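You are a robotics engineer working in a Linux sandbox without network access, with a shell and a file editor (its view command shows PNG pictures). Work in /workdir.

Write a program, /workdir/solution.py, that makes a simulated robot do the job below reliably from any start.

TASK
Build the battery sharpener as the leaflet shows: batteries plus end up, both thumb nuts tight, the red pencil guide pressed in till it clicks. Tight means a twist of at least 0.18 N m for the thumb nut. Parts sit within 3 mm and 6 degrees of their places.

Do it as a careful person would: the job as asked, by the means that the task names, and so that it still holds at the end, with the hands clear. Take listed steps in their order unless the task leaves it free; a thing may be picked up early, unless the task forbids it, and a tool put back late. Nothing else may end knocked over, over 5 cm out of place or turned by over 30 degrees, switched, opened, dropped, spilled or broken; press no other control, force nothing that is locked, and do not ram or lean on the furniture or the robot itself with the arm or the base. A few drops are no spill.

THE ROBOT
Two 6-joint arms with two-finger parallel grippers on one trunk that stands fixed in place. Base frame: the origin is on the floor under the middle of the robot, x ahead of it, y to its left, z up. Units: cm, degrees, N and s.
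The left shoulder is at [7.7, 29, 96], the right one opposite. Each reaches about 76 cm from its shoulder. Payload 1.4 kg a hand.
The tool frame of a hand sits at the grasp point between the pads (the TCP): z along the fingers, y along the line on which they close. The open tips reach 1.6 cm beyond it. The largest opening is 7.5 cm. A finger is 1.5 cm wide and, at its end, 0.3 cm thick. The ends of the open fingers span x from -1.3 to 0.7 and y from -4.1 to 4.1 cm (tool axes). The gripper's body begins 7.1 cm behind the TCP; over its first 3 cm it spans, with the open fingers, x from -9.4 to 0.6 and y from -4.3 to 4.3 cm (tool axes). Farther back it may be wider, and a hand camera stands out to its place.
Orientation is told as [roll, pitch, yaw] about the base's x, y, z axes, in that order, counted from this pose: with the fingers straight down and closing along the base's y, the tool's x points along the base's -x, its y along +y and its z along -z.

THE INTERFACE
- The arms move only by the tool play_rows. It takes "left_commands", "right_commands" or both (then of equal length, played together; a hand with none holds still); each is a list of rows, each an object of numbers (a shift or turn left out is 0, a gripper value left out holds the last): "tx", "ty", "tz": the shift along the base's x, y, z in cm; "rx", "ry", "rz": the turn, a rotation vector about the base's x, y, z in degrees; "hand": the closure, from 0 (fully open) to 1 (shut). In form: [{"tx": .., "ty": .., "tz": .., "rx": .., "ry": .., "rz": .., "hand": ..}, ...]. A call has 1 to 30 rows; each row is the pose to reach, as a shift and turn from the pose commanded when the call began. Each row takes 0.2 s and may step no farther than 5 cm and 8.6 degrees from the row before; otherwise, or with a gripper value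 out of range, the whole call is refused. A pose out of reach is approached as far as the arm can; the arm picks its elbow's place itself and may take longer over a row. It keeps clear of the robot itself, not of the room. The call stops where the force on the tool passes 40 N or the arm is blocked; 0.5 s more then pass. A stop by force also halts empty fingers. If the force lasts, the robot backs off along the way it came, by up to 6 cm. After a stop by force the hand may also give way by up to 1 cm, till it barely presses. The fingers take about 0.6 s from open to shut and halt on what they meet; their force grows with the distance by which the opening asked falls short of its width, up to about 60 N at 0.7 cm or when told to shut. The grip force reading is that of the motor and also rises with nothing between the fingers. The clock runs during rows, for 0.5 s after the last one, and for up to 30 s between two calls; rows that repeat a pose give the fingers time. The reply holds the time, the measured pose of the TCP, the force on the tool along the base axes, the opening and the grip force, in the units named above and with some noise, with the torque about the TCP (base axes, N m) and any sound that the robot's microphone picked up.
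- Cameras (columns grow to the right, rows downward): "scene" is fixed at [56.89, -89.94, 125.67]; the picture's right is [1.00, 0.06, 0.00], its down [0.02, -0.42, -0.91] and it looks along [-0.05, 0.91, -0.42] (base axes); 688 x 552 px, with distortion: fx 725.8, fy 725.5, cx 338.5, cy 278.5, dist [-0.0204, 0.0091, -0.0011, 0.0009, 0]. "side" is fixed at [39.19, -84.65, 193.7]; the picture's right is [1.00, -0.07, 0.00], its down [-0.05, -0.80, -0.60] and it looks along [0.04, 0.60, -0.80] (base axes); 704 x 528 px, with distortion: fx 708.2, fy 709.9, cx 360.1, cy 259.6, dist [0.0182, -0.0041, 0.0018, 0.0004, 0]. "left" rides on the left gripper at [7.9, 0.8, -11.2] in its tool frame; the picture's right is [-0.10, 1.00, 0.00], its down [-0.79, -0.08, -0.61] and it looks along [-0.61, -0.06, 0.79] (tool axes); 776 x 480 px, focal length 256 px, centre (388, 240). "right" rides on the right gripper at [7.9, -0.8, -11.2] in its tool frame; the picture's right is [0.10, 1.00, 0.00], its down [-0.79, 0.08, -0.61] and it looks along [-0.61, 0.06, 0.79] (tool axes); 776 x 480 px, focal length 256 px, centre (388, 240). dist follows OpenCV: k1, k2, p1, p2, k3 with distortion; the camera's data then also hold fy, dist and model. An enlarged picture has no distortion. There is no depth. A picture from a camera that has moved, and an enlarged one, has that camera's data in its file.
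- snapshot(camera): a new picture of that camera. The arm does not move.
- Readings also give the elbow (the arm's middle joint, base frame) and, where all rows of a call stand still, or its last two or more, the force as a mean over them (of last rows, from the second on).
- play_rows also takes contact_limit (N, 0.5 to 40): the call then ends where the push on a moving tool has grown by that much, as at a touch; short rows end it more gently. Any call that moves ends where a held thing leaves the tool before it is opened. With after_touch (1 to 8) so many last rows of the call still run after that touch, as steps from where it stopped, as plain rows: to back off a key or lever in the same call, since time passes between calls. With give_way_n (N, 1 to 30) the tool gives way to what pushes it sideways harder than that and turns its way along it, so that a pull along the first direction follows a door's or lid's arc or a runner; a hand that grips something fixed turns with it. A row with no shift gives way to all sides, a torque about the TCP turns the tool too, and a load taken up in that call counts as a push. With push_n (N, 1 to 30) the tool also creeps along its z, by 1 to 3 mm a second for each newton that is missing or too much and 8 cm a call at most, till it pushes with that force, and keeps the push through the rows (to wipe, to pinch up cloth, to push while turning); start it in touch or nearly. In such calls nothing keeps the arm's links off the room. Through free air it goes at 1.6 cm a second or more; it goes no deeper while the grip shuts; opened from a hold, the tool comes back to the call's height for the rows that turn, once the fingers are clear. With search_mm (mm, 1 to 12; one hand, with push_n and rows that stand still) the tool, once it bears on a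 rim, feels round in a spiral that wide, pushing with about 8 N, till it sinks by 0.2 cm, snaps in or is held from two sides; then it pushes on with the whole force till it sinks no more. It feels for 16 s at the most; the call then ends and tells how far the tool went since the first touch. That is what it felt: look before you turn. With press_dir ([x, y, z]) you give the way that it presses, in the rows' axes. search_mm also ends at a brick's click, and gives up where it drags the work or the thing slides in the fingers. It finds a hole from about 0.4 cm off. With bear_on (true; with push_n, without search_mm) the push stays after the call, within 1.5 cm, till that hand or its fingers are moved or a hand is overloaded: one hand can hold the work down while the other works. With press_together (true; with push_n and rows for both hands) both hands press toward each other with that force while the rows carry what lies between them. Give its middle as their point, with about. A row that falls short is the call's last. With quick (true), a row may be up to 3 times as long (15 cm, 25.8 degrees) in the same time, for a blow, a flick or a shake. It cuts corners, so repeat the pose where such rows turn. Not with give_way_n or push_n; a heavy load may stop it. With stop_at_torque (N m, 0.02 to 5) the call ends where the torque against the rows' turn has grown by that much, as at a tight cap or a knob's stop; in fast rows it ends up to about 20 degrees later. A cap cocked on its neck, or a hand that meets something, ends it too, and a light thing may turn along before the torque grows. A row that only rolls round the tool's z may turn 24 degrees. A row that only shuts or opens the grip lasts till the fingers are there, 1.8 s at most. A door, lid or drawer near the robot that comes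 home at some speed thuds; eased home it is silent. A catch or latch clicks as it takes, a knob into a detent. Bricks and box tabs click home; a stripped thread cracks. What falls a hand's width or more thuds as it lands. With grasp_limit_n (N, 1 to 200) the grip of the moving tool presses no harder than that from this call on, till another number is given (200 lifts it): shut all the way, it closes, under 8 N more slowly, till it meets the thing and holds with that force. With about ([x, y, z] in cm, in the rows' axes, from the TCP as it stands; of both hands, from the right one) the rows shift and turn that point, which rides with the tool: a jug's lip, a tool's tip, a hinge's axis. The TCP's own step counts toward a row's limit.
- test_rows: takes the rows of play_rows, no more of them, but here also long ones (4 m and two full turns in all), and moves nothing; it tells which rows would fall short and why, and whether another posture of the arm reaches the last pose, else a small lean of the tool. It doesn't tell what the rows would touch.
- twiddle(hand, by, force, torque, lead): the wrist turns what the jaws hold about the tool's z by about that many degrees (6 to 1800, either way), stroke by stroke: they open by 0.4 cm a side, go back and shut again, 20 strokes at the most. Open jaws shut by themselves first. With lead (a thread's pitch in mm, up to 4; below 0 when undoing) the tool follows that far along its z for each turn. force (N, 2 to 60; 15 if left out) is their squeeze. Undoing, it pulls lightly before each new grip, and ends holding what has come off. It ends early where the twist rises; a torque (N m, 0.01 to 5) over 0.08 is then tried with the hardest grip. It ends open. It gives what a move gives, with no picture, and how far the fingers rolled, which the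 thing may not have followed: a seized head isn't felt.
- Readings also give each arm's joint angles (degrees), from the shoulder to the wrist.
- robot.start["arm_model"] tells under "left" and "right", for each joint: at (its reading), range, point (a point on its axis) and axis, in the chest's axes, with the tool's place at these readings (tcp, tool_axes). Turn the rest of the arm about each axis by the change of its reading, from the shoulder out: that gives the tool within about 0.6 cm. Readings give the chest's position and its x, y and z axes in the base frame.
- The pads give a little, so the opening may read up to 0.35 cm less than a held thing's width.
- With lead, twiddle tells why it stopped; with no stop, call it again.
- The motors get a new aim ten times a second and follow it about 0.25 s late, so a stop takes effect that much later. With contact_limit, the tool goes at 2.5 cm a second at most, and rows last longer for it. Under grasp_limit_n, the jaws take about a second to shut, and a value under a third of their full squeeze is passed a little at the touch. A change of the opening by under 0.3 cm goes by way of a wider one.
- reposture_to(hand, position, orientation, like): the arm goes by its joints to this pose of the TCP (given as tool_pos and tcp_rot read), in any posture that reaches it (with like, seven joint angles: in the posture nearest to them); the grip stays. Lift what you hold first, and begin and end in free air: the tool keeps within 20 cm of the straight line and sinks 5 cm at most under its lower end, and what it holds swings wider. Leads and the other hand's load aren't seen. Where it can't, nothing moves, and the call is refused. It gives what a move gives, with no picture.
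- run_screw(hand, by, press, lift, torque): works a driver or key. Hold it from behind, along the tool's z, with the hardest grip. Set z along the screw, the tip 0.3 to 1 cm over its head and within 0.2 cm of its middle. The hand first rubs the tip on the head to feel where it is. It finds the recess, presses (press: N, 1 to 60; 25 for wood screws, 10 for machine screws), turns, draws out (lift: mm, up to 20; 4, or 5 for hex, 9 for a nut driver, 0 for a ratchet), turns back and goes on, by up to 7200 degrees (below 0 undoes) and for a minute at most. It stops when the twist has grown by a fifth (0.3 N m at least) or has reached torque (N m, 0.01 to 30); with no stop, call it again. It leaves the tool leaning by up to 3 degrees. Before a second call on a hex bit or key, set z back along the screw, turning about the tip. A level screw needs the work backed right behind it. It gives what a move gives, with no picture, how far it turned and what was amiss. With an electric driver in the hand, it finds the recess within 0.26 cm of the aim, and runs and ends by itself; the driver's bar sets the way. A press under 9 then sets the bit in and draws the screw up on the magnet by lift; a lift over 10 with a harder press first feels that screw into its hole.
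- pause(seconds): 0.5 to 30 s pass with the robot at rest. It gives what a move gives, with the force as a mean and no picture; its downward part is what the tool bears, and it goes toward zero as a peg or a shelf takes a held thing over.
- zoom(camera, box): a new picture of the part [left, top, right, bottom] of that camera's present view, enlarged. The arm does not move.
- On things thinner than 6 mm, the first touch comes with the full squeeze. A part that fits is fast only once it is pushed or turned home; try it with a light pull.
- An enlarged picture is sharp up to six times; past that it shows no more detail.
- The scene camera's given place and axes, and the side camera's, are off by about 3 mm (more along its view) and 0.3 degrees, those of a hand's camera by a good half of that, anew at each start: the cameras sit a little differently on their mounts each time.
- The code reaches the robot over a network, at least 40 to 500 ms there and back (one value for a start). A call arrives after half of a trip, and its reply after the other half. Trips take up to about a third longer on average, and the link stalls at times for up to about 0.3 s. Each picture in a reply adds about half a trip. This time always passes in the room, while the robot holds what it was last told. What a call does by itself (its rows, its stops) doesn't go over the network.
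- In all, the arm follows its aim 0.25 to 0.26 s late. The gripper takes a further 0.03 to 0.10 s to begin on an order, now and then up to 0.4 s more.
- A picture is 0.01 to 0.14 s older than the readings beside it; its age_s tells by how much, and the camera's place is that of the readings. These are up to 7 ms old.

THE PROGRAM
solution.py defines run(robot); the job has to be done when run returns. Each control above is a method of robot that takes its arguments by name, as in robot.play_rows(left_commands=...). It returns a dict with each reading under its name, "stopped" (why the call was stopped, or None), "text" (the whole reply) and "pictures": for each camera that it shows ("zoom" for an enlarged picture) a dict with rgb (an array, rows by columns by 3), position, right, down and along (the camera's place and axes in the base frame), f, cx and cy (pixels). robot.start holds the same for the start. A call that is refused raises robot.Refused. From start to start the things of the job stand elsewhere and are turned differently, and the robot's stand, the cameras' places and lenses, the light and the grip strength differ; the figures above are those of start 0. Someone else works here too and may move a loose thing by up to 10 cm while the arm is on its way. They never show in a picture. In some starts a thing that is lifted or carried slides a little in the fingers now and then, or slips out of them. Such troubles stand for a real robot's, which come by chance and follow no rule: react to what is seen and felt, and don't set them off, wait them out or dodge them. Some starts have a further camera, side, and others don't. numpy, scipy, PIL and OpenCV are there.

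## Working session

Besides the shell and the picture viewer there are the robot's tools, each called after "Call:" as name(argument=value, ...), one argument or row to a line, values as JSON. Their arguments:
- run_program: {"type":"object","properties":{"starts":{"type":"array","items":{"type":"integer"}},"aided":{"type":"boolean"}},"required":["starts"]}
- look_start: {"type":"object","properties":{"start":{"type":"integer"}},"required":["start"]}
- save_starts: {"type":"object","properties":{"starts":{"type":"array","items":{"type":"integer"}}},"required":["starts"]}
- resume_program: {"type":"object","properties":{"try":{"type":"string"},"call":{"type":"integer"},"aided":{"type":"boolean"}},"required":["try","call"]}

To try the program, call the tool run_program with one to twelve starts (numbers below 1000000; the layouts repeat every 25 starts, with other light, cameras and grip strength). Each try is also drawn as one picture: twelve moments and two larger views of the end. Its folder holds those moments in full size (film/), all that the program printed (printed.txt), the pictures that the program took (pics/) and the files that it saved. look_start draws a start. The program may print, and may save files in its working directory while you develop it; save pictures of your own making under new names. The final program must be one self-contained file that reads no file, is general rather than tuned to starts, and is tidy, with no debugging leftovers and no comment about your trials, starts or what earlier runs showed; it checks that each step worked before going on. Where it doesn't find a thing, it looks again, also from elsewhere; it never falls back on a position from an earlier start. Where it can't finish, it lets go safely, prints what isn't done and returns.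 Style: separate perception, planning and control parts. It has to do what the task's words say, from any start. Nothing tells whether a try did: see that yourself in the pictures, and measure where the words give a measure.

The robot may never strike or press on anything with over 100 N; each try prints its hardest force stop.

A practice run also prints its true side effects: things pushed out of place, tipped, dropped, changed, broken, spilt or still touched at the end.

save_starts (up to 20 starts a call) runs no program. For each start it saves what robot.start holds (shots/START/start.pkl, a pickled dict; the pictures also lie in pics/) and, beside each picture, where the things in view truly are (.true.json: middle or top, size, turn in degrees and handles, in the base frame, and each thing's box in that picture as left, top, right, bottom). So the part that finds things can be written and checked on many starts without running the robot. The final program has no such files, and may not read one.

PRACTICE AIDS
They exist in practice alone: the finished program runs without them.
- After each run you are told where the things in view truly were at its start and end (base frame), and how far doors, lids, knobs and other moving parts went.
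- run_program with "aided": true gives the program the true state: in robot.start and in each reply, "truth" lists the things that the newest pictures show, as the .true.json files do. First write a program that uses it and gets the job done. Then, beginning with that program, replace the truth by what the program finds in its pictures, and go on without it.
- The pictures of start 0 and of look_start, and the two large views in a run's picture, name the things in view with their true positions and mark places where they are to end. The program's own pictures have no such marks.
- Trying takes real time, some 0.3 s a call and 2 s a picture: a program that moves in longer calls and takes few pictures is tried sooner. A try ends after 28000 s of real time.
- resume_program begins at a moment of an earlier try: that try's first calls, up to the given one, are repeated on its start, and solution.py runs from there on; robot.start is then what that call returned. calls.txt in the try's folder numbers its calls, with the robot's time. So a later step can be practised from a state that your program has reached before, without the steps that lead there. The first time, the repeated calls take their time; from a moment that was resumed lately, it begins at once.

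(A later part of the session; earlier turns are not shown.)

```bash
cd /workdir; cat src/a_geometry.py src/b_models.py
```

```text
import functools
import itertools
from collections import namedtuple

import cv2
import numpy as np
from scipy.spatial import ConvexHull
from scipy.spatial.transform import Rotation

cv2.setNumThreads(1)

# ======================================================================================
# Geometry (cm; degrees where a name says yaw or tilt, else radians)
# ======================================================================================

UP = np.array([0.0, 0.0, 1.0])
FINGERS_DOWN = np.diag([-1.0, 1.0, -1.0])


def turn(vector):
    """Rotation matrix of a rotation vector."""
    return cv2.Rodrigues(np.array(vector, float))[0]


def turn_vector(matrix):
    return Rotation.from_matrix(matrix).as_rotvec()


def unit(vector):
    return np.asarray(vector, float) / (np.linalg.norm(vector) + 1e-12)


def wrap(degrees):
    return (degrees + 180.0) % 360.0 - 180.0


def heading(vector):
    return float(np.degrees(np.arctan2(vector[1], vector[0])))


def direction(yaw):
    return np.array([np.cos(np.radians(yaw)), np.sin(np.radians(yaw)), 0.0])


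class Pose:
    """A rigid placement: position p and axes R."""

    def __init__(self, p=(0, 0, 0), R=None):
        self.p = np.array(p, float)
        self.R = np.eye(3) if R is None else np.array(R, float)

    def __matmul__(self, other):
        return Pose(self.p + self.R @ other.p, self.R @ other.R)

    def __call__(self, points):
        return np.asarray(points) @ self.R.T + self.p

    def inverse(self):
        return Pose(-self.R.T @ self.p, self.R.T)

    def shifted(self, shift):
        return Pose(self.p + shift, self.R)

    def lifted(self, height):
        return self.shifted(UP * height)

    def moved(self, twist, pivot=None):
        """Shifted by twist[:3] and turned by twist[3:] about the pivot (else its own origin)."""
        pivot = self.p if pivot is None else pivot
        R = turn(twist[3:])
        return Pose(pivot + twist[:3] + R @ (self.p - pivot), R @ self.R)

    def twist_to(self, other):
        return np.r_[other.p - self.p, turn_vector(other.R @ self.R.T)]

    @property
    def yaw(self):
        return heading(self.R[:, 0])

    @property
    def lean(self):
        """Degrees between its z axis and the vertical."""
        return float(np.degrees(np.arccos(np.clip(self.R[2, 2], -1, 1))))


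def upright(p, yaw=0.0):
    return Pose(p, turn(UP * np.radians(yaw)))


def tool_pose(p, yaw, tilt):
    """Fingers closing level, leaning by tilt from straight down toward the heading yaw."""
    return Pose(p, turn(UP * np.radians(yaw)) @ turn([0, -np.radians(tilt), 0]) @ FINGERS_DOWN)


def yaw_and_tilt(tool):
    yaw = heading(tool.R[:, 1]) - 90.0
    return wrap(yaw), float(np.degrees(np.arctan2(tool.R[:, 2] @ direction(yaw), -tool.R[2, 2])))


def proper(axes):
    """The rotation matrix nearest to rounded axes (columns)."""
    u, _, vt = np.linalg.svd(np.array(axes, float))
    return u @ vt
from a_geometry import *
# ======================================================================================
# Models: the parts, each with its origin at the middle of its foot, and the gripper
# ======================================================================================

# Solids hide things, are kept clear of, and have a paint.
Tube = namedtuple("Tube", "bore radius z0 z1 paint x y", defaults=(0, 0))
Box = namedtuple("Box", "half_x half_y z0 z1 paint x y", defaults=(0, 0))
# Edges are what a picture shows of a shape.
Rim = namedtuple("Rim", "radius z x y", defaults=(0, 0))
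Flanks = namedtuple("Flanks", "radius z0 z1 x y", defaults=(0, 0))
Line = namedtuple("Line", "a b")
Teeth = namedtuple("Teeth", "count root tip root_share tip_share z")
Shape = namedtuple("Shape", "solids edges")


def frame(half_x, half_y, z):
    corners = [(half_x, half_y), (-half_x, half_y), (-half_x, -half_y), (half_x, -half_y)]
    return [Line((*corners[i - 1], z), (*corners[i], z)) for i in range(4)]


def posts(half_x, half_y, z0, z1):
    return [Line((x, y, z0), (x, y, z1)) for x in (-half_x, half_x) for y in (-half_y, half_y)]


POST, DRIVE_PIN, IDLER_PIN = (-8.2, 0.0), (-4.4, 0.0), (-0.5, 0.0)
RODS = ((2.4, 3.6), (2.4, -3.6))
WELLS = ((6.6, 2.2), (6.6, -2.2))
PINS = ((POST, 4.4), (DRIVE_PIN, 3.3), (IDLER_PIN, 3.2), (RODS[0], 12.1), (RODS[1], 12.1))
DECK_X, MOTOR_X = -2.6, 1.5
COLLAR_X = MOTOR_X - DECK_X

SHAPES = {
    "base": Shape(
        [Box(9.5, 5, 0.3, 1.42, "blue"), Box(9.35, 4.85, 1.42, 1.6, "blue"), Box(9.3, 4.8, 0, 0.3, "black"),
         *[Tube(0, 0.3, 1.6, top, "steel", *xy) for xy, top in PINS],
         *[Tube(1.34, 1.66, 1.6, 3.58, "black", *xy) for xy in WELLS]],
        [*frame(9.45, 4.93, 1.46), *frame(9.5, 5, 0.4),
         *[Flanks(0.295, 1.8, top - (1.3 if top > 10 else 0.3), *xy) for xy, top in PINS],
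         *[Rim(0.295, 10.87, *xy) for xy in RODS],
         *[edge for xy in WELLS for edge in (Rim(1.66, 1.63, *xy), Rim(1.63, 3.55, *xy), Rim(1.34, 3.45, *xy),
                                             Flanks(1.66, 1.65, 3.5, *xy))]]),
    "drive gear": Shape(
        [Tube(0, 2.4, 0, 0.68, "white"), Tube(0, 0.8, 0.68, 2.75, "white"), Tube(0, 0.49, 2.75, 3.5, "white")],
        [Teeth(50, 2.385, 2.6, 0.63, 0.33, 0.68), Rim(0.8, 0.68), Rim(0.8, 1.93), Rim(0.78, 2.74), Flanks(0.8, 0.7, 2.7),
         Flanks(0.49, 2.78, 3.3), Rim(0.49, 2.76)]),
    "idler gear": Shape(
        [Tube(0.33, 1.3, 0, 0.67, "orange"), Tube(0.33, 0.65, 0.67, 1.68, "orange")],
        [Teeth(28, 1.285, 1.5, 0.63, 0.33, 0.67), Rim(0.65, 0.67), Rim(0.63, 1.66), Rim(0.33, 1.68), Flanks(0.65, 0.7, 1.6)]),
    "spacer": Shape(
        [Tube(0.33, 0.7, 0, 2, "black")],
        [Rim(0.7, 0.04), Rim(0.7, 1.95), Rim(0.66, 2), Rim(0.42, 2), Rim(0.335, 1.91), Flanks(0.7, 0.05, 1.95)]),
    "gear deck": Shape(
        [Box(6.4, 4.4, 0, 0.35, "grey"), Tube(1.43, 1.74, 0.35, 1.83, "grey", COLLAR_X)],
        [*frame(6.4, 4.4, 0.35), *frame(6.4, 4.4, 0), Rim(0.85, 0.35, DRIVE_PIN[0] - DECK_X),
         *[Rim(0.35, 0.35, x - DECK_X, y) for x, y in (POST, *RODS)],
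         Rim(1.74, 0.35, COLLAR_X), Rim(1.72, 1.8, COLLAR_X), Rim(1.43, 1.71, COLLAR_X), Flanks(1.74, 0.35, 1.75, COLLAR_X)]),
    "motor": Shape(
        [Tube(0, 0.6, 0, 2.2, "brass"), Tube(0, 1.4, 2.2, 5.65, "steel"), Tube(0, 1.4, 5.65, 6.15, "black"),
         Tube(0, 0.4, 6.15, 6.4, "brass")],
        [Flanks(1.4, 2.35, 6.1), Rim(1.4, 2.27), Rim(1.4, 5.64), Rim(1.37, 6.15), Rim(0.4, 6.4)]),
    "motor block": Shape(
        [Box(2.75, 2.75, 0, 2.8, "wood")],
        [*frame(2.75, 2.75, 2.8), *frame(2.75, 2.75, 0), *posts(2.75, 2.75, 0.1, 2.7)]),
    "cutter head": Shape(
        [Tube(0, 1.3, 0, 1.08, "steel"), Tube(0, 1.1, 1.08, 4.4, "shaded"), Tube(0, 1.3, 4.4, 5.24, "steel"),
         Tube(0.42, 0.8, 5.24, 6, "steel")],
        [Rim(1.3, 0.03), Rim(1.28, 1.06), Flanks(1.3, 0.05, 1.0), Rim(1.3, 4.43), Rim(1.28, 5.22), Flanks(1.3, 4.45, 5.2),
         Rim(0.8, 5.24), Rim(0.78, 5.98), Rim(0.56, 6), Rim(0.415, 5.85), Flanks(0.8, 5.3, 5.95)]),
    "shavings cup": Shape(
        [Tube(2.48, 2.8, 0, 5.38, "smoke"), Tube(1.35, 2.8, 0, 0.3, "smoke")],
        [Rim(2.8, 0.03), Rim(2.78, 5.36), Rim(2.48, 5.36), Flanks(2.8, 0.05, 5.3)]),
    "ring gear": Shape(
        [Tube(1.45, 2.42, 0, 0.65, "black"), Tube(1.45, 2.8, 0.65, 1.4, "black")],
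        [Rim(2.8, 0.67), Rim(2.78, 1.38), Flanks(2.8, 0.7, 1.35)]),
    "battery": Shape(
        [Tube(0, 1.31, 0, 3.33, "green"), Tube(0, 1.31, 3.33, 4.7, "label"), Tube(0, 1.22, 4.7, 4.84, "steel"),
         Tube(0, 0.345, 4.84, 5, "steel")],
        [Rim(1.31, 0.2), Rim(1.31, 3.33), Rim(1.31, 4.67), Rim(1.215, 4.84), Rim(0.345, 5), Rim(0.345, 4.84),
         Flanks(1.31, 0.2, 4.6)]),
    "hood": Shape(
        [Box(9.5, 4.9, 0, 9.04, "blue"), Box(9.5, 5, 9.04, 9.3, "white"), Tube(0.98, 1.78, 9.3, 10.9, "blue", DRIVE_PIN[0])],
        [*frame(9.5, 5, 9.3), *frame(9.5, 5, 9.04), *frame(9.5, 4.9, 0), *posts(9.47, 4.87, 0.2, 8.9),
         *[Rim(0.365, 9.3, *xy) for xy in RODS], Rim(1.78, 9.3, DRIVE_PIN[0]), Rim(1.76, 10.88, DRIVE_PIN[0]),
         Rim(0.975, 10.81, DRIVE_PIN[0]), Flanks(1.78, 9.3, 10.8, DRIVE_PIN[0])]),
    "thumb nut": Shape(
        [Tube(0.33, 0.9, 0, 0.38, "brass"), Tube(0.33, 1.24, 0.38, 1.48, "brass")],
        [Teeth(30, 1.23, 1.3, 0.65, 0.35, 1.48), Teeth(30, 1.23, 1.3, 0.65, 0.35, 0.38), Rim(0.336, 1.48),
         Flanks(1.3, 0.42, 1.44)]),
    "pencil guide": Shape(
        [Tube(0, 0.95, 0, 0.94, "red"), Tube(0.45, 1.4, 0.94, 1.9, "red")],
        [Rim(0.95, 0.05), Flanks(0.95, 0.1, 0.9), Rim(1.4, 0.96), Rim(1.38, 1.88), Rim(0.8, 1.9), Flanks(1.4, 1.0, 1.85)]),
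    "leaflet": Shape([Box(21, 14.85, -0.4, 0, "paper", 0, 14.85)], [Line((-21, 0, 0), (21, 0, 0)), Line((21, 0, 0), (21, 29.7, 0)),
                                                                   Line((21, 29.7, 0), (-21, 29.7, 0)), Line((-21, 29.7, 0), (-21, 0, 0))]),
    "robot's beam": Shape([Box(13.5, 44, 78.5, 85.2, "black", 3.3), *[Tube(0, 5, 85.2, 100, "black", 6, y) for y in (30, -30)]], []),
}
LEAFLET_SLANT = Pose(UP * 0.3, turn([np.radians(60), 0, 0]))

# Where a part is gripped: radius, the band of heights that the fingers may touch, squeeze (N), axes to choose from.
Grip = namedtuple("Grip", "radius floor top force axes", defaults=(((0, 0),),))
GRIPS = {
    "base": Grip(0.3, 9.4, 12.0, 60, RODS),
    "idler gear": Grip(0.65, 0.85, 1.65, 30),
    "drive gear": Grip(0.8, 1.0, 2.7, 30),
    "spacer": Grip(0.7, 0.55, 1.95, 30),
    "gear deck": Grip(1.74, 0.6, 1.8, 60, ((COLLAR_X, 0),)),
    "cutter head": Grip(1.3, 3.7, 5.2, 30),
    "motor": Grip(1.4, 4.3, 6.1, 30),
    "shavings cup": Grip(2.8, 3.4, 5.3, 25),
    "ring gear": Grip(2.8, 0.6, 1.38, 30),
    "battery": Grip(1.31, 2.8, 4.7, 30),
    "hood": Grip(1.78, 9.55, 10.85, 60, ((DRIVE_PIN[0], 0),)),
    "thumb nut": Grip(1.3, 0.5, 1.45, 30),
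    "pencil guide": Grip(1.4, 1.05, 1.85, 40),
}
WEIGHTS = {"base": 8.0, "hood": 3.0}  # N; the other parts are light
MOST_DROP = {"spacer": 3.5, "gear deck": 1.0, "pencil guide": 0.5}  # how far over their seats these may be let go
TURNED_PARTS = {"base", "gear deck", "hood", "motor block", "leaflet"}  # the others are round

# The leaflet's steps. A seat is the part's foot on the base; gates are the heights above it at
# which the part meets a pin or a bore on its way down; the mate is the part that leads it there.
Step = namedtuple("Step", "kind seat gates mate")
STEPS = [
    Step("idler gear", (*IDLER_PIN, 1.6), (1.6,), "base"),
    Step("drive gear", (*DRIVE_PIN, 1.6), (1.7,), "base"),
    Step("spacer", (*POST, 1.6), (2.8,), "base"),
    *[Step("spacer", (*rod, 1.6), (10.5,), "base") for rod in RODS],
    Step("gear deck", (DECK_X, 0, 3.6), (8.5, 1.5), "base"),
    Step("cutter head", (*DRIVE_PIN, 4.35), (0.75,), "drive gear"),
    Step("motor", (MOTOR_X, 0, 1.7), (3.7, 1.5), "gear deck"),
    Step("shavings cup", (*DRIVE_PIN, 3.95), (6.4, 1.5), "cutter head"),
    Step("ring gear", (*DRIVE_PIN, 8.68), (1.7, 0.9), "shavings cup"),
    *[Step("battery", (*well, 1.6), (2.0,), "base") for well in WELLS],
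    Step("hood", (0, 0, 1.6), (10.5, 6.0, 2.4, 1.5), "base"),
    *[Step("thumb nut", (*rod, 10.9), (1.2,), "hood") for rod in RODS],
    Step("pencil guide", (*DRIVE_PIN, 11.56), (0.94,), "hood"),
]
STEP_OF = {step.kind: step for step in STEPS}


class Body:
    """A shape at a pose."""

    def __init__(self, kind, pose):
        self.kind, self.pose, self.shape = kind, pose, SHAPES[kind]

    def at(self, pose):
        return Body(self.kind, pose)

    @property
    def corners(self):
        """Corners of the boxes round its solids."""
        return self.pose(np.vstack([bounds(solid) for solid in self.shape.solids]))

    @property
    def height(self):
        return max(solid.z1 for solid in self.shape.solids)


def half_sizes(solid):
    return solid[:2] if isinstance(solid, Box) else (solid.radius, solid.radius)


def bounds(solid):
    a, b = half_sizes(solid)
    return np.array(list(itertools.product((solid.x - a, solid.x + a), (solid.y - b, solid.y + b), (solid.z0, solid.z1))))


@functools.lru_cache(None)
def ball_round(kind):
    corners = Body(kind, Pose()).corners
    middle = (corners.min(0) + corners.max(0)) / 2
    return middle, np.linalg.norm(corners - middle, axis=1).max()


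class Convex:
    """A convex piece: its corners, and its faces as rows (normal, offset), positive outside."""

    def __init__(self, corners, faces=None):
        self.corners = np.array(corners, float)
        self.faces = np.unique(ConvexHull(self.corners).equations.round(5), axis=0) if faces is None else faces

    def at(self, pose, grown=0.0):
        normals = self.faces[:, :3] @ pose.R.T
        return Convex(pose(self.corners), np.c_[normals, self.faces[:, 3] - normals @ pose.p - grown])


def block(xs, ys, zs):
    return Convex(list(itertools.product(xs, ys, zs)))


def prism(radius, zs, x=0.0, y=0.0):
    return Convex([1.04 * radius * direction(a) + (x, y, z) for a in range(15, 360, 30) for z in zs])


def finger(sign, sections):
    """A piece of a finger of the shut gripper, from its sections (z, least x, greatest x, thickness)."""
    return Convex([(x, sign * y, z) for z, back, front, thick in sections for x in (back, front) for y in (0, thick)])


FINGER_SECTIONS = ((1.65, -0.7, 0.55, 0.3), (0.3, -1.9, 0.75, 0.55), (-1.2, -3.4, 0.85, 0.9), (-3.2, -6.0, 1.0, 1.8),
                   (-4.8, -10.0, 1.1, 2.6), (-7.1, -10.0, 1.2, 2.6))
FINGERS = [(sign, finger(sign, FINGER_SECTIONS[a:b])) for sign in (1, -1) for a, b in ((0, 3), (2, 4), (3, 6))]
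PALM = [block((-9.4, 0.8), (-4.3, 4.3), (-10.1, -6.4)), prism(3.2, (-23, -10), x=-4.4),
        block((-1.5, 7.5), (-1.0, 1.0), (-14.2, -12.2)), block((7.0, 10.3), (-2.2, 2.2), (-14.2, -10.8))]
PAD = np.array([(x, 0, z) for z in np.linspace(-0.3, 1.65, 14) for x in np.linspace(max(-1.5, 0.9 * z - 2.18), 0.6, 9)])
MOST_OPEN = 7.5


def finger_pieces(opening):
    return [piece.at(Pose((0, sign * opening / 2, 0))) for sign, piece in FINGERS]


def hull_of(solid):
    return Convex(bounds(solid)) if isinstance(solid, Box) else prism(solid.radius, (solid.z0, solid.z1), solid.x, solid.y)
```

```bash
cd /workdir; cat src/c_vision.py src/e_chain.py
```

```text
from b_models import *
# ======================================================================================
# Perception, part 1: laying the edges of a model on those of a picture
# ======================================================================================


def camera_pose(picture):
    return Pose(picture["position"], proper(np.transpose([picture["right"], picture["down"], picture["along"]])))


class View:
    """A picture with its pinhole camera; screens are convex things that may hide the scene."""

    def __init__(self, rgb, focal, centre, pose, screens=()):
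        self.rgb, self.focal, self.centre, self.pose, self.screens = rgb, focal, np.array(centre), pose, screens
        self.size = np.array(rgb.shape[1::-1])
        self.cache = {}

    @classmethod
    def of(cls, picture, pose=None, screens=()):
        rgb, focal, centre = np.ascontiguousarray(picture["rgb"]), picture["f"], (picture["cx"], picture["cy"])
        if picture.get("dist") is not None:
            lens = np.array([[focal, 0, centre[0]], [0, picture["fy"], centre[1]], [0, 0, 1]])
            plain = np.array([[focal, 0, centre[0]], [0, focal, centre[1]], [0, 0, 1]])
            rgb = cv2.undistort(rgb, lens, np.array(picture["dist"], float), None, plain)
        return cls(rgb, focal, centre, pose or camera_pose(picture), screens)

    def project(self, points):
        """Pixel coordinates and depths."""
        local = (np.asarray(points) - self.pose.p) @ self.pose.R
        return self.focal * local[..., :2] / np.maximum(local[..., 2:], 1e-3) + self.centre - 0.5, local[..., 2]

    def shows(self, pixels, depths, border=3):
        return (depths > 2) & (pixels > border).all(-1) & (pixels < self.size - 1 - border).all(-1)

    def scale_at(self, point):
        """Pixels to a cm."""
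        return self.focal / max(2.0, (point - self.pose.p) @ self.pose.R[:, 2])

    def slopes(self, blur):
        """Colour gradients along x and y, relative to the local brightness."""
        if blur not in self.cache:
            soft = cv2.GaussianBlur(self.rgb.astype(np.float32), (0, 0), blur)
            grey = cv2.transform(soft, np.full((1, 3), 1 / 3))
            level = (cv2.GaussianBlur(grey, (0, 0), 3 * blur) + 20) / float(1.25 * np.hypot(blur, 0.8))
            tone = cv2.transform(soft, 1.5 * np.eye(3) - 0.5 / 3)
            step = np.array([[-1, 0, 1]], np.float32)
            self.cache[blur] = np.dstack([cv2.filter2D(tone, -1, k) for k in (step, step.T)]) / level[..., None]
        return self.cache[blur]


def pick_pixels(image, pixels):
    """Bilinear samples of an image at a 2-d array of pixel coordinates."""
    pixels = np.ascontiguousarray(pixels, np.float32)
    return cv2.remap(image, pixels, None, cv2.INTER_LINEAR, borderMode=cv2.BORDER_REPLICATE)


def line_points(a, b, step):
    a, b = np.array(a, float), np.array(b, float)
    count = int(np.clip(np.linalg.norm(b - a) / step, 2, 40))
    return a + np.outer((np.arange(count) + 0.7) / (count + 0.4), b - a), np.tile(unit(b - a), (count, 1))


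def ring_points(radius, angles, z):
    return np.c_[radius * np.cos(angles), radius * np.sin(angles), np.full(len(angles), z)]


def edge_points(edge, eye, step):
    """Points and tangents along a model edge, as seen from eye."""
    if isinstance(edge, Line):
        return line_points(edge.a, edge.b, step)
    if isinstance(edge, Rim):
        count = int(np.clip(2 * np.pi * edge.radius / step, 10, 72))
        angles = (np.arange(count) + 0.5) * 2 * np.pi / count
        return ring_points(edge.radius, angles, edge.z) + (edge.x, edge.y, 0), ring_points(1, angles + np.pi / 2, 0)
    if isinstance(edge, Flanks):
        toward = eye[:2] - (edge.x, edge.y)
        aside = np.arccos(min(1.0, edge.radius / np.linalg.norm(toward)))
        left, right = ring_points(edge.radius, np.arctan2(toward[1], toward[0]) + np.array([aside, -aside]), 0)
        low, high = np.array([edge.x, edge.y, edge.z0]), np.array([edge.x, edge.y, edge.z1])
        pair = line_points(left + low, left + high, step), line_points(right + high, right + low, step)
        return tuple(np.vstack(part) for part in zip(*pair))
    pitch = 2 * np.pi / edge.count
    angles = np.arange(edge.count) * pitch
    corners = [ring_points(radius, angles + share * pitch / 2, edge.z) for radius, share in (
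        (edge.root, -edge.root_share), (edge.tip, -edge.tip_share), (edge.tip, edge.tip_share), (edge.root, edge.root_share))]
    starts, ends = np.vstack(corners[:3]), np.vstack(corners[1:])
    return (starts + ends) / 2, (ends - starts) / np.linalg.norm(ends - starts, axis=1, keepdims=True)


def slab_span(origin, rays, low, high):
    rays = np.where(np.abs(rays) < 1e-9, 1e-9, rays)
    a, b = (low - origin) / rays, (high - origin) / rays
    return np.minimum(a, b), np.maximum(a, b)


def disc_span(origin, rays, radius):
    a, b = (rays * rays).sum(1) + 1e-12, rays @ origin
    square = b * b - a * (origin @ origin - radius * radius)
    root = np.sqrt(np.maximum(square, 0))
    return np.where(square > 0, (-b - root) / a, np.inf), np.where(square > 0, (-b + root) / a, -np.inf)


def first_hit(solid, origin, rays, shrink=0.0):
    """Multiple of each ray at which it enters the solid; infinite where it misses."""
    near, far = slab_span(origin[2], rays[:, 2], solid.z0 + shrink, solid.z1 - shrink)
    flat = origin[:2] - (solid.x, solid.y)
    if isinstance(solid, Box):
        spans = [slab_span(flat[k], rays[:, k], shrink - half, half - shrink) for k, half in enumerate(solid[:2])]
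    else:
        spans = [disc_span(flat, rays[:, :2], solid.radius - shrink)]
    for a, b in spans:
        near, far = np.maximum(near, a), np.minimum(far, b)
    if isinstance(solid, Tube) and solid.bore:
        a, b = disc_span(flat, rays[:, :2], solid.bore + shrink)
        near = np.where((near >= a) & (near <= b), b, near)
    return np.where((near < far) & (near > 0), near, np.inf)


def hidden_from(eye, points, bodies, screens=(), shrink=0.06):
    """Which points are hidden by the bodies or the screens."""
    rays = points - eye
    lengths = (rays * rays).sum(1)
    hidden = np.zeros(len(points), bool)
    for body in bodies:
        middle, radius = ball_round(body.kind)
        toward = body.pose(middle) - eye
        nearest = np.clip(rays @ toward / lengths, 0, 1)
        close = np.flatnonzero(nearest * (nearest * lengths - 2 * rays @ toward) + toward @ toward < radius ** 2)
        if len(close):
            origin, local = (eye - body.pose.p) @ body.pose.R, rays[close] @ body.pose.R
            for solid in body.shape.solids:
                hidden[close] |= first_hit(solid, origin, local, shrink) < 1
    for planes in screens:
        along, room = rays @ planes[:, :3].T, -(planes[:, :3] @ eye + planes[:, 3])
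        steps = room / np.where(np.abs(along) < 1e-9, 1e-9, along)
        near, far = np.where(along < 0, steps, 0).max(1), np.where(along >= 0, steps, 1).min(1)
        hidden |= near < np.minimum(far, 1)
    return hidden


Outline = namedtuple("Outline", "points pixels normals pulls labels scales")


def outline(view, bodies, others, pivot, spacing=5.0):
    """Visible edge points of the bodies; pulls are the pixels that a twist moves each across its edge."""
    points, tangents, labels = [], [], []
    for body in bodies:
        eye, step = body.pose.inverse()(view.pose.p), spacing / view.scale_at(body.pose.p)
        for edge in body.shape.edges:
            local, along = edge_points(edge, eye, step)
            labels.append(np.full(len(local), len(labels)))
            points.append(body.pose(local))
            tangents.append(along @ body.pose.R.T)
    points, tangents, labels = np.vstack(points), np.vstack(tangents), np.concatenate(labels)
    pixels, depths = view.project(points)
    keep = np.flatnonzero(view.shows(pixels, depths))
    keep = keep[~hidden_from(view.pose.p, points[keep], [*bodies, *others], view.screens)]
    points, pixels, depths = points[keep], pixels[keep], depths[keep]
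    along = view.project(points + 0.01 * tangents[keep])[0] - pixels
    normals = np.c_[-along[:, 1], along[:, 0]] / (np.linalg.norm(along, axis=1, keepdims=True) + 1e-12)
    pull = np.c_[normals * view.focal, -(normals * (pixels - view.centre)).sum(1)] / depths[:, None] @ view.pose.R.T
    return Outline(points, pixels, normals, np.c_[pull, np.cross(points - pivot, pull)], labels[keep], view.focal / depths)


def edge_strength(view, pixels, normals, blur):
    """Colour step across and along the edges at a 2-d array of pixels, one row for each normal."""
    slopes = view.slopes(blur)
    x, y = pick_pixels(slopes[..., :3], pixels), pick_pixels(slopes[..., 3:], pixels)
    nx, ny = normals.astype(np.float32).T[:, :, None, None]
    return np.linalg.norm(x * nx + y * ny, axis=2), np.linalg.norm(x * ny - y * nx, axis=2)


def edge_peaks(view, line, reach):
    """Offsets and weights of the picture's edges along each normal of an outline."""
    steps = np.arange(-reach - 1, reach + 2)
    across, along = edge_strength(view, line.pixels[:, None] + line.normals[:, None] * steps[:, None], line.normals,
                                  1.0 if reach < 11 else 2.0)
    before, peak, after = across[:, :-2], across[:, 1:-1], across[:, 2:]
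    offsets = steps[1:-1] + np.clip(0.5 * (before - after) / np.minimum(before - 2 * peak + after, -1e-6), -0.5, 0.5)
    real = (peak > before) & (peak >= after) & (along[:, 1:-1] < 0.6 * peak)
    return offsets, np.where(real, peak ** 2 / (peak ** 2 + 0.12 ** 2), 0)


def information_of(spread, axes):
    """The 6 x 6 information of six expected errors along and about these axes."""
    axes = np.kron(np.eye(2), axes)
    return axes @ np.diag(np.array(spread, float) ** -2) @ axes.T


Fit = namedtuple("Fit", "move information quality count")


def fit_edges(views, bodies, others, spread, reaches=(8, 4, 3), start=None):
    """The rigid move of the bodies that lays their edges on the pictures'.

    spread holds the six expected errors along and about the first body's axes, or their 6 x 6
    information in the room's axes. Each model edge may be a little off by itself.
    """
    pivot = bodies[0].pose.p
    prior = information_of(spread, bodies[0].pose.R) if np.ndim(spread) == 1 else spread
    twist = np.zeros(6) if start is None else np.array(start, float)
    for reach in reaches:
        moved = [body.at(body.pose.moved(twist, pivot)) for body in bodies]
        seen = [(view, outline(view, moved, others, pivot + twist[:3])) for view in views]
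        seen = [(view, line) for view, line in seen if len(line.points) > 3]
        if not seen:
            return Fit(Pose(), np.zeros((6, 6)), 0.0, 0)
        offsets, strengths = map(np.vstack, zip(*[edge_peaks(view, line, reach + 1) for view, line in seen]))
        pulls = np.vstack([line.pulls for _, line in seen])
        labels = np.concatenate([line.labels + 1000 * i for i, (_, line) in enumerate(seen)])
        members = (labels[:, None] == np.unique(labels)).astype(float)
        slack = np.hypot(0.25, 0.004 * np.concatenate([line.scales for _, line in seen]))
        design = np.c_[pulls, members * slack[:, None]]
        step = np.zeros(design.shape[1])
        for width in np.geomspace(0.6 * reach, max(0.8, 0.2 * reach), 6):
            votes = (strengths * np.exp(-0.5 * ((offsets - (design @ step)[:, None]) / width) ** 2)) ** 2
            total = votes.sum(1)
            targets, found = (votes * offsets).sum(1) / (total + 1e-12), total / (total + 0.1)
            weighted = design.T * found / width ** 2
            normal = weighted @ design + np.diag(np.r_[np.zeros(6), np.ones(len(step) - 6)])
            normal[:6, :6] += prior
            step = np.linalg.solve(normal, weighted @ targets - np.r_[prior @ twist, np.zeros(len(step) - 6)])
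        twist = twist + step[:6]
    information = np.linalg.inv(np.linalg.inv(normal)[:6, :6]) - prior
    return Fit(Pose().moved(twist, pivot), information, float(found.mean()), len(found))


def best_shift(view, bodies, others, radius):
    """The twist across the line of sight, within radius cm, that best lays the bodies on edges."""
    pivot = bodies[0].pose.p
    line = outline(view, bodies, others, pivot, spacing=8.0)
    if len(line.points) < 4:
        return np.zeros(6)
    scale = view.scale_at(pivot)
    stride = max(1.0, radius * scale / 20)
    steps = np.arange(-20, 21) * stride
    shifts = np.array([s for s in itertools.product(steps, steps) if np.hypot(*s) <= radius * scale + 1])
    across, along = edge_strength(view, line.pixels[:, None] + shifts * (line.scales / scale)[:, None, None],
                                  line.normals, 1.0 if stride < 1.8 else 2.0)
    strength = np.maximum(across - along, 0)
    scores = (strength / (strength + 0.2)).mean(0) * (1 - 0.15 * (shifts ** 2).sum(1) / (radius * scale + 1) ** 2)
    return np.r_[view.pose.R[:, :2] @ shifts[scores.argmax()] / scale, 0, 0, 0]


Sighting = namedtuple("Sighting", "pose quality count information")


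def sight(views, bodies, others, spread, radius=0.0):
    """Where the first of these bodies, which move as one, is seen; it is sought within radius cm."""
    first = bodies[0]
    teeth = [edge.count for edge in first.shape.edges if isinstance(edge, Teeth)]
    starts = [(np.zeros(6), (6, 4, 3))]
    if radius:
        starts.append((best_shift(views[0], bodies, others, radius), (14, 8, 4, 3)))
    fit = max((fit_edges(views, bodies, others, spread, reaches, start) for start, reaches in starts), key=lambda f: f.quality)
    pose = fit.move @ first.pose
    if teeth:
        phases = [pose @ upright((0, 0, 0), share * 360 / teeth[0]) for share in (0, 0.25, -0.25, 0.5)]
        fit, pose = max(((fit_edges(views, [first.at(phase)], others, spread, (5, 3)), phase) for phase in phases),
                        key=lambda pair: pair[0].quality)
        pose = fit.move @ pose
    return Sighting(pose, fit.quality, fit.count, fit.information)
from c_vision import *
# ======================================================================================
# Arm model: kinematics, and the error between the readings and the true hand
# ======================================================================================


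class Chain:
    """One arm. Joints: swing, shoulder, elbow (0 is straight), wrist pitch, wrist bend, roll."""

    # Spread of the error terms: joint zeros, sag under weight, arm's foot, tool's seat.
    ERROR_SPREAD = np.r_[np.radians([2, 3, 4, 4, 3, 3]), np.radians([0.3, 0.5, 0.7, 0.5]),
                         [0.5] * 3, np.radians([0.6] * 3), [0.4] * 3, np.radians([0.5, 0.5, 1.5])]

    def __init__(self, start, side):
        model = start["arm_model"][side]
        real = [i for i, axis in enumerate(model["axis"]) if any(axis)]
        chest = Pose(start["chest position"], proper(np.transpose(start["chest axes"])))
        points = chest(np.array(model["point"])[real])
        axes = np.array(model["axis"])[real] @ chest.R.T
        tool = chest @ Pose(model["tcp"], proper(np.transpose(model["tool_axes"])))
        wrist = points[4] + axes[4] * ((points[3] - points[4]) @ axes[4])
        self.foot = np.r_[points[0, :2], points[1, 2]]
        self.links = np.linalg.norm(np.diff([self.foot, *points[1:4], wrist], axis=0), axis=1)
        self.tip = tool.R.T @ (tool.p - wrist)
        self.errors = np.zeros(len(self.ERROR_SPREAD))
        joints = self.solve(tool)[0]
        signs = np.sign((self.forward(joints)[2] * axes).sum(1))
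        travel = np.array(model["range"])[real] - np.array(model["at"])[real, None]
        self.limits = np.sort(joints[:, None] + signs[:, None] * np.radians(travel), axis=1)
        self.limits[2, 0] = 0.0

    def forward(self, joints):
        """Tool pose, with a point on each joint's axis and the axes."""
        swing, bend, roll = joints[0], joints[4], joints[5]
        out = np.array([np.cos(swing), np.sin(swing), 0.0])
        across = np.array([-out[1], out[0], 0.0])
        pitches = np.r_[np.pi / 2, np.cumsum(joints[1:4])]
        steps = self.links[:, None] * (np.outer(np.sin(pitches), out) + np.outer(np.cos(pitches), UP))
        points = self.foot + np.cumsum(steps, axis=0)
        bent = turn(UP * swing) @ turn([0, pitches[3], 0]) @ turn([bend, 0, 0])
        R = bent @ turn(UP * roll)
        return (Pose(points[3] + R @ self.tip, R), np.vstack([self.foot, points, points[3]]),
                np.array([UP, across, across, across, bent[:, 0], bent[:, 2]]))

    def solve(self, tool):
        """Joints for a tool pose, and by how much the pose lies beyond the stretched arm."""
        offset, upper, fore, wrist = self.links
        x, y, z = tool.p - tool.R @ self.tip - self.foot
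        swing = np.arctan2(y, x)
        M = turn(-UP * swing) @ tool.R
        pitch = np.arctan2(M[0, 2], M[2, 2]) % (2 * np.pi)
        out, up = np.hypot(x, y) - offset - wrist * np.sin(pitch), z - wrist * np.cos(pitch)
        span = np.hypot(out, up)
        elbow = np.arccos(np.clip((span ** 2 - upper ** 2 - fore ** 2) / (2 * upper * fore), -1, 1))
        shoulder = np.arctan2(out, up) - np.arctan2(fore * np.sin(elbow), upper + fore * np.cos(elbow))
        joints = [swing, shoulder, elbow, pitch - shoulder - elbow,
                  np.arcsin(np.clip(-M[1, 2], -1, 1)), np.arctan2(M[1, 0], M[1, 1])]
        return np.array(joints), span - upper - fore

    def joint_error(self, joints, errors):
        levers = np.sin(np.cumsum(joints[1:4]))
        loads = np.cumsum((levers * [7.0, 4.5, 1.0])[::-1])[::-1]
        sag = np.r_[0, errors[6:10] * np.r_[loads - [7.0, 4.0, 0.0], np.sin(joints[4])], 0]
        return errors[:6] + sag

    def mounts(self, errors):
        return Pose().moved(errors[10:16], self.foot), Pose().moved(errors[16:22])

    def true_pose(self, read, errors=None):
        """Where the tool truly is when it reads so."""
        errors = self.errors if errors is None else errors
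        joints = self.solve(read)[0]
        foot, seat = self.mounts(errors)
        rest = self.forward(joints)[0].inverse() @ read
        return foot @ self.forward(joints + self.joint_error(joints, errors))[0] @ rest @ seat

    def joints_for(self, tool):
        """Joint readings that put the tool truly there, and their margin to the limits (degrees)."""
        foot, seat = self.mounts(self.errors)
        true, beyond = self.solve(foot.inverse() @ tool @ seat.inverse())
        joints = true - self.joint_error(true - self.joint_error(true, self.errors), self.errors)
        margins = np.degrees(np.minimum(joints - self.limits[:, 0], self.limits[:, 1] - joints))
        margins[2] = 0.5 * min(margins[2], np.degrees(true[2]))
        return joints, (margins.min() if beyond < 0 else min(margins.min(), -beyond))

    def reading_for(self, tool):
        return self.forward(self.joints_for(tool)[0])[0]
```

```bash
cd /workdir; cat src/f_plan.py
```

```text
from e_chain import *
# ======================================================================================
# Planning: clearances, routes, grasps and free spots
# ======================================================================================


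@functools.lru_cache(None)
def skin(kind):
    """Points on the edges of a shape's boxes and on the walls of its tubes."""
    points = []
    for solid in SHAPES[kind].solids:
        if isinstance(solid, Box):
            for a, b in itertools.combinations(bounds(solid), 2):
                if np.count_nonzero(a != b) == 1:
                    points.append(np.linspace(a, b, 2 + int(np.linalg.norm(a - b) / 0.5)))
        else:
            angles = np.linspace(0, 2 * np.pi, max(6, int(solid.radius * 14)), endpoint=False)
            for z in np.linspace(solid.z0, solid.z1, 2 + int((solid.z1 - solid.z0) / 0.7)):
                points.append(ring_points(solid.radius, angles, z) + (solid.x, solid.y, 0))
    return np.vstack(points)


class Load:
    """Convex pieces that move with the tool."""

    def __init__(self, pieces):
        self.pieces = [(piece.faces, piece.corners.min(0), piece.corners.max(0)) for piece in pieces]
        self.corners = np.vstack([piece.corners for piece in pieces])
        self.low, self.high = self.corners.min(0), self.corners.max(0)

    @classmethod
    def of(cls, opening, held=None):
        """The gripper, with a body given in the tool's frame."""
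        carried = [hull_of(solid).at(held.pose) for solid in held.shape.solids] if held else []
        return cls(finger_pieces(opening) + PALM + carried)


class Room:
    """Things to keep clear of, on a table of the given height."""

    FAR = 3.0

    def __init__(self, bodies, table=-np.inf):
        self.table = table
        self.points = np.vstack([body.pose(skin(body.kind)) for body in bodies])
        solids = [(body.pose, solid) for body in bodies for solid in body.shape.solids]
        self.axes = np.array([pose.R for pose, _ in solids])
        self.middles = np.array([pose((s.x, s.y, (s.z0 + s.z1) / 2)) for pose, s in solids])
        self.halves = np.array([(*half_sizes(s), (s.z1 - s.z0) / 2) for _, s in solids])
        self.round = np.array([isinstance(s, Tube) for _, s in solids])
        self.spans = np.linalg.norm(self.halves, axis=1)

    def distances(self, points, within=FAR):
        """From each point to the nearest solid."""
        low, high = points.min(0), points.max(0)
        near = np.linalg.norm(self.middles - np.clip(self.middles, low, high), axis=1) < self.spans + within
        if not near.any():
            return np.full(len(points), within)
        local = np.abs((points - self.middles[near, None]) @ self.axes[near])
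        tubes = self.round[near]
        local[tubes, :, 0], local[tubes, :, 1] = np.hypot(local[tubes, :, 0], local[tubes, :, 1]), 0
        out = local - self.halves[near, None]
        gaps = np.linalg.norm(np.maximum(out, 0), axis=2) + np.minimum(out.max(2), 0)
        return np.minimum(gaps.min(0), within)

    def clearance(self, tool, load):
        corners = tool(load.corners)
        least = min(corners[:, 2].min() - self.table, self.distances(corners).min())
        points = (self.points - tool.p) @ tool.R
        points = points[((points > load.low - least) & (points < load.high + least)).all(1)]
        for faces, low, high in load.pieces:
            near = points[((points > low - least) & (points < high + least)).all(1)]
            if len(near):
                least = min(least, (near @ faces[:, :3].T + faces[:, 3]).max(1).min())
        return least

    def arm_clearance(self, chain, joints):
        elbow, wrist, bend = chain.forward(joints)[1][2:5]
        centres = np.vstack([np.linspace(elbow, wrist, 5)[1:], bend])
        return (np.minimum(self.distances(centres, 9.0), centres[:, 2] - self.table) - (4, 4, 4, 5.5, 5.5)).min()


def stance_of(chain, tool):
    """A tool pose as bearing, reach, height, yaw off the bearing, tilt and roll."""
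    yaw, pitch, roll = Rotation.from_matrix(tool.R @ FINGERS_DOWN).as_euler("ZYX", degrees=True)
    out = tool.p - chain.foot
    return np.array([heading(out), np.hypot(*out[:2]), tool.p[2], wrap(yaw - heading(out)), -pitch, roll])


def pose_of(chain, stance):
    bearing, reach, height, yaw, tilt, roll = stance
    axes = Rotation.from_euler("ZYX", [bearing + yaw, -tilt, roll], degrees=True).as_matrix()
    return Pose(np.r_[(chain.foot + reach * direction(bearing))[:2], height], axes @ FINGERS_DOWN)


def stance_gap(a, b):
    """Roughly the farthest that a part of the gripper goes between two stances."""
    d = b - a
    return np.linalg.norm([np.radians(d[0]) * max(a[1], b[1]), d[1], d[2], 0.25 * (d[3] + d[0]), 0.25 * d[4]])


def plan_route(chain, room, load, start, goal):
    """Stances that lead from start to goal clear of the room, or None."""
    a, b = stance_of(chain, start), stance_of(chain, goal)
    ends = [(s, 0.7 * room.clearance(pose, load) - 0.1, chain.joints_for(pose)[1]) for s, pose in ((a, start), (b, goal))]
    least_margin = min(3.0, ends[0][2] - 0.5, ends[1][2] - 0.5)

    def free(route, widening):
        """Whether the route keeps a gap that widens at this rate away from its two ends."""
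        stances = np.vstack([np.linspace(first, last, 2 + int(stance_gap(first, last) / 1.2))
                             for first, last in zip(route, route[1:])])
        for stance in [*stances[-2::-4], *stances]:
            tool = pose_of(chain, stance)
            joints, margin = chain.joints_for(tool)
            need = min(2.0, *[spare + widening * stance_gap(end, stance) for end, spare, _ in ends])
            if margin < least_margin or room.clearance(tool, load) < need or room.arm_clearance(chain, joints) < min(need, 0.5):
                return False
        return True

    def above(stance, height):
        """The stance raised, and drawn in as far as the arm needs."""
        raised = np.r_[stance[:2], max(height, stance[2]), stance[3:]]
        while raised[1] > 30 and chain.joints_for(pose_of(chain, raised))[1] < least_margin + 1:
            raised[1] -= 0.5
        return raised

    def arch(first, last, widening):
        lowest = max(first[2], last[2])
        arches = ([first, above(first, lowest + rise), above(last, lowest + rise), last] for rise in range(0, 28, 3))
        return next((route for route in itertools.chain([[first, last]], arches) if free(route, widening)), None)

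    def climb(path, chance):
        """The path with a further step out of a narrow place."""
        steps = path[-1] + (0, -1, 2, 0, 0, 0) + chance.normal(size=(12, 6)) * (2.5, 2, 1.5, 8, 4, 0)
        steps = sorted(steps, key=lambda s: -room.clearance(pose_of(chain, s), load) - 0.1 * s[2])
        return path + list(itertools.islice((step for step in steps if free([path[-1], step], 0.06)), 1))

    route = arch(a, b, 0.2)
    chance = np.random.default_rng(0)
    for _ in range(0 if route else 4):
        out, back = [a], [b]
        for _ in range(7):
            middle = arch(out[-1], back[-1], 0.08)
            if middle:
                return out[:-1] + middle + back[-2::-1]
            out, back = climb(out, chance), climb(back, chance)
    return route


@functools.lru_cache(None)
def grasp_on(kind, axis, yaw, tilt):
    """The tool's pose in a part's frame that has the axis in the middle of the pads' touching piece."""
    grip, axes = GRIPS[kind], tool_pose((0, 0, 0), yaw, tilt).R
    height = grip.floor - (FINGERS[0][1].corners @ axes[2]).min()
    pad = PAD @ axes.T
    return Pose(np.r_[axis - pad[pad[:, 2] + height < grip.top, :2].mean(0), height], axes)


def open_width(kind, gap=0.9):
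    return min(MOST_OPEN, 2 * (GRIPS[kind].radius + gap))


def approach_height(kind):
    """How far above its grasp the fingertips are clear of the gripped piece."""
    grip = GRIPS[kind]
    tops = [s.z1 for s in SHAPES[kind].solids if np.hypot(s.x - grip.axes[0][0], s.y - grip.axes[0][1]) < 1]
    return max(tops) - grip.floor + 1.5


def strain(chain, room, load, tool, heights, least=0.35):
    """How awkward it is to move the tool through these heights above a pose; infinite where it can't."""
    joints, margin = min((chain.joints_for(tool.lifted(height)) for height in (min(heights), max(heights))), key=lambda j: j[1])
    if margin < 2.5:
        return np.inf
    gap = room.arm_clearance(chain, joints)
    for height in heights:
        gap = min(gap, room.clearance(tool.lifted(height), load))
        if gap < least:
            return np.inf
    headroom = chain.joints_for(tool.lifted(max(heights) + 5))[1] > 2.5
    return 4 * max(0, 1.0 - gap) ** 2 + (max(0, 14 - margin) / 6) ** 2 + (stance_of(chain, tool)[3] / 70) ** 2 + (not headroom)


class World:
    """What is known of the table: the things on it, and which of them are fitted to the base."""

    def __init__(self):
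        self.table = 74.0
        self.table_edges = np.zeros((0, 3))
        self.fixtures = [Body("robot's beam", Pose())]
        self.things = []
        self.fitted = []

    @property
    def base(self):
        return self.loose("base")[0]

    def loose(self, kind):
        return [thing for thing in self.things if thing.kind == kind and thing not in self.fitted]

    def fitted_as(self, kind):
        return [thing for thing in self.fitted if thing.kind == kind]

    def group(self, thing):
        """The thing with all that moves with it."""
        return [thing, *self.fitted] if thing.kind == "base" else [thing]

    def bodies(self, without=()):
        return [body for body in self.things + self.fixtures if body not in without]

    def room(self, without=()):
        return Room(self.bodies(without), self.table)

    def put(self, thing, pose):
        move = pose @ thing.pose.inverse()
        for body in self.group(thing):
            body.pose = move @ body.pose

    def levelled(self, pose):
        return upright(np.r_[pose.p[:2], self.table], pose.yaw)

    def edge_room(self, points):
        """How far inside the table's edge the outermost of the points lies."""
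        return -(points[:, :2] @ self.table_edges[:, :2].T + self.table_edges[:, 2]).max()


TILTS = (-15, -8, 0, 7, 14, 21, 28, 35, 42, 49, 56, 63, 70)
YAWS = range(-180, 180, 10)
RELAY_COST = 3.0  # of setting a thing down and taking it up anew
# A transfer: which hand takes a thing how (in the thing's frame), and where the thing ends.
Transfer = namedtuple("Transfer", "cost hand grasp goal drop")


def grasp_costs(world, hand, thing, pose, step=None):
    """For each (axis, tilt, yaw) of a grasp, what it costs at this pose, with the drop it leaves.

    With a step, the pose is the step's seat; else the thing is taken up or set down there.
    """
    kind, group = thing.kind, world.group(thing)
    room, others = world.room(group), world.bodies(group)
    own = Room([body.at(thing.pose.inverse() @ body.pose) for body in group])
    load = Load.of(open_width(kind, 0.5 if step else 0.9))
    top = max(step.gates[0] + 1.5 if step else 0, approach_height(kind))
    drops = np.arange(0, MOST_DROP[kind] + 0.1, 0.5) if step and step.seat[:2] != POST and kind in MOST_DROP else [0]
    costs = {}
    for axis in GRIPS[kind].axes:
        watched = pose(ring_points(GRIPS[kind].radius, np.arange(6.0), step.gates[-1] if step else 0.5) + (*axis, 0))
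        for tilt, yaw in itertools.product(TILTS, YAWS):
            if abs(wrap(pose.yaw + yaw - heading(pose.p - hand.chain.foot))) > 105:
                continue
            grasp = grasp_on(kind, axis, yaw, tilt)
            tool = pose @ grasp
            if hand.chain.joints_for(tool)[1] < 2.5 or own.clearance(grasp, load) < 0.12:
                continue
            drop = next((d for d in drops[:-1] if room.clearance(tool.lifted(d), load) > 0.45), drops[-1])
            cost = strain(hand.chain, room, load, tool, np.linspace(drop, top, 2 + int(top / 2.5))) + drop
            if cost < np.inf:
                unseen = hidden_from((tool @ hand.mount).p, watched, others).mean()
                pivoting = WEIGHTS.get(kind, 0) * (direction(yaw)[:2] @ axis)  # N cm about the line of closing
                costs[axis, tilt, yaw] = cost + 3 * unseen + (pivoting / 12) ** 2, drop
    return costs


def best_transfer(hand, thing, picks, places, goal, fussy):
    """The cheapest pairing of a pick and a place; a round thing may be turned between them."""
    best = Transfer(np.inf, hand, None, None, 0)
    for (axis, tilt, yaw), (pick_cost, _) in picks.items():
        for place_yaw in [yaw] if thing.kind in TURNED_PARTS else YAWS:
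            place_cost, drop = places.get((axis, tilt, place_yaw), (np.inf, 0))
            cost = pick_cost + place_cost + ((tilt - 10) / (15 if fussy else 40)) ** 2
            if cost < best.cost:
                best = Transfer(cost, hand, grasp_on(thing.kind, axis, yaw, tilt), goal @ upright((0, 0, 0), place_yaw - yaw), drop)
    return best


def free_spots(world, thing, yaws, cost_of):
    """Upright poses of the thing with room round them, the cheapest first and no two alike."""
    room = world.room(world.group(thing))
    outline_points = skin(thing.kind)
    outline_points = outline_points[outline_points[:, 2] < 4.0]
    outline_points = outline_points[::1 + len(outline_points) // 120]
    poses = [upright((x, y, world.table), yaw) for x in np.arange(25, 62, 1.5) for y in np.arange(-42, 43, 1.5) for yaw in yaws]
    taken = []
    for pose in sorted(poses, key=cost_of):
        if any(np.linalg.norm(pose.p - other.p) < 5 and abs(wrap(pose.yaw - other.yaw)) < 15 for other in taken):
            continue
        points = pose(outline_points)
        if world.edge_room(points) > 4 and room.distances(points).min() > 2.0:
            taken.append(pose)
            yield pose


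def plan_fitting(world, hands, thing, step):
    """The transfer onto the step's seat or, where that is awkward, the transfer to a spot from which it is easy."""
    seat = world.base.pose @ Pose(step.seat)
    picks = {hand: grasp_costs(world, hand, thing, thing.pose) for hand in hands}
    places = {hand: grasp_costs(world, hand, thing, seat, step) for hand in hands}
    best = min((best_transfer(hand, thing, picks[hand], places[hand], seat, True) for hand in hands), key=lambda t: t.cost)
    fitter = min(hands, key=lambda hand: min([cost + ((key[1] - 10) / 15) ** 2 for key, (cost, _) in places[hand].items()],
                                             default=np.inf) + 0.02 * np.linalg.norm(hand.chain.foot - thing.pose.p))
    ideal = best_transfer(fitter, thing, dict.fromkeys(places[fitter], (0, 0)), places[fitter], seat, True)
    if best.cost < ideal.cost + RELAY_COST:
        return best, True

    def handiness(pose):
        reach = np.linalg.norm((pose((*GRIPS[thing.kind].axes[0], 0)) - fitter.chain.foot)[:2])
        return abs(reach - 41) + 0.3 * np.linalg.norm(pose.p - thing.pose.p) + 0.05 * abs(wrap(pose.yaw - seat.yaw))

    yaws = seat.yaw + np.array([0, 25, -25, 50, -50]) if thing.kind in TURNED_PARTS else [0]
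    best_cost, direct = best.cost, True
    for spot in itertools.islice(free_spots(world, thing, yaws, handiness), 8):
        there = {hand: grasp_costs(world, hand, thing, spot) for hand in hands}
        first = min((best_transfer(hand, thing, picks[hand], there[hand], spot, False) for hand in hands), key=lambda t: t.cost)
        second = min(best_transfer(hand, thing, there[hand], places[hand], seat, True).cost for hand in hands)
        if 0.3 * first.cost + second + RELAY_COST - 1 < best_cost:
            best, best_cost, direct = first, 0.3 * first.cost + second + RELAY_COST - 1, False
            if second < ideal.cost + 1 and first.cost < 5:
                break
    return best, direct


def base_awkwardness(hands, pose):
    """How badly the base stands for the two arms."""
    reaches = [np.linalg.norm(pose((*xy, 0))[:2] - hand.chain.foot[:2]) for hand in hands for xy in (DRIVE_PIN, *RODS)]
    return np.sum(np.maximum(0, np.array(reaches) - 48) ** 2) / 30 + (wrap(pose.yaw + 90) / 20) ** 2


def plan_base_move(world, hands, gain):
    """A transfer of the base to a place that is handier by this much, or None."""
    base = world.base
    now = base_awkwardness(hands, base.pose)
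    picks = {}

    def cost_of(pose):
        brink = max(0, 9 - world.edge_room(pose(bounds(base.shape.solids[0]))))
        return base_awkwardness(hands, pose) + 0.05 * np.linalg.norm(pose.p - base.pose.p) + 0.1 * brink ** 2

    for spot in itertools.islice(free_spots(world, base, np.arange(-120, -55, 10), cost_of), 5 if now > gain else 0):
        if cost_of(spot) > now - gain:
            break
        picks = picks or {hand: grasp_costs(world, hand, base, base.pose) for hand in hands}
        best = min((best_transfer(hand, base, picks[hand], grasp_costs(world, hand, base, spot), spot, False) for hand in hands),
                   key=lambda t: t.cost)
        if best.cost < 12:
            return best
    return None


def plan_strokes(world, hand, nut):
    """The tilt, and the first and last yaw, of the longest clockwise stroke on a nut."""
    room, load = world.room([nut]), Load.of(open_width(nut.kind))
    yaws = round(heading(nut.pose.p - hand.chain.foot)) + np.arange(80, -81, -10)
    strokes = []
    for tilt in TILTS[2:]:
        tools = [upright(nut.pose.p) @ grasp_on(nut.kind, (0, 0), yaw, tilt) for yaw in yaws]
        free = [hand.chain.joints_for(tool)[1] > 7 and room.clearance(tool, load) > 0.4
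                and room.clearance(tool.lifted(0.6), load) > 0.8 for tool in tools]
        runs = [[yaw for yaw, _ in run] for clear, run in itertools.groupby(zip(yaws, free), lambda pair: pair[1]) if clear]
        strokes += [(tilt, run[0], run[-1]) for run in runs]
    return max(strokes, key=lambda stroke: stroke[1] - stroke[2] - 1.5 * abs(stroke[0] - 7), default=(0, 0, 0))
```

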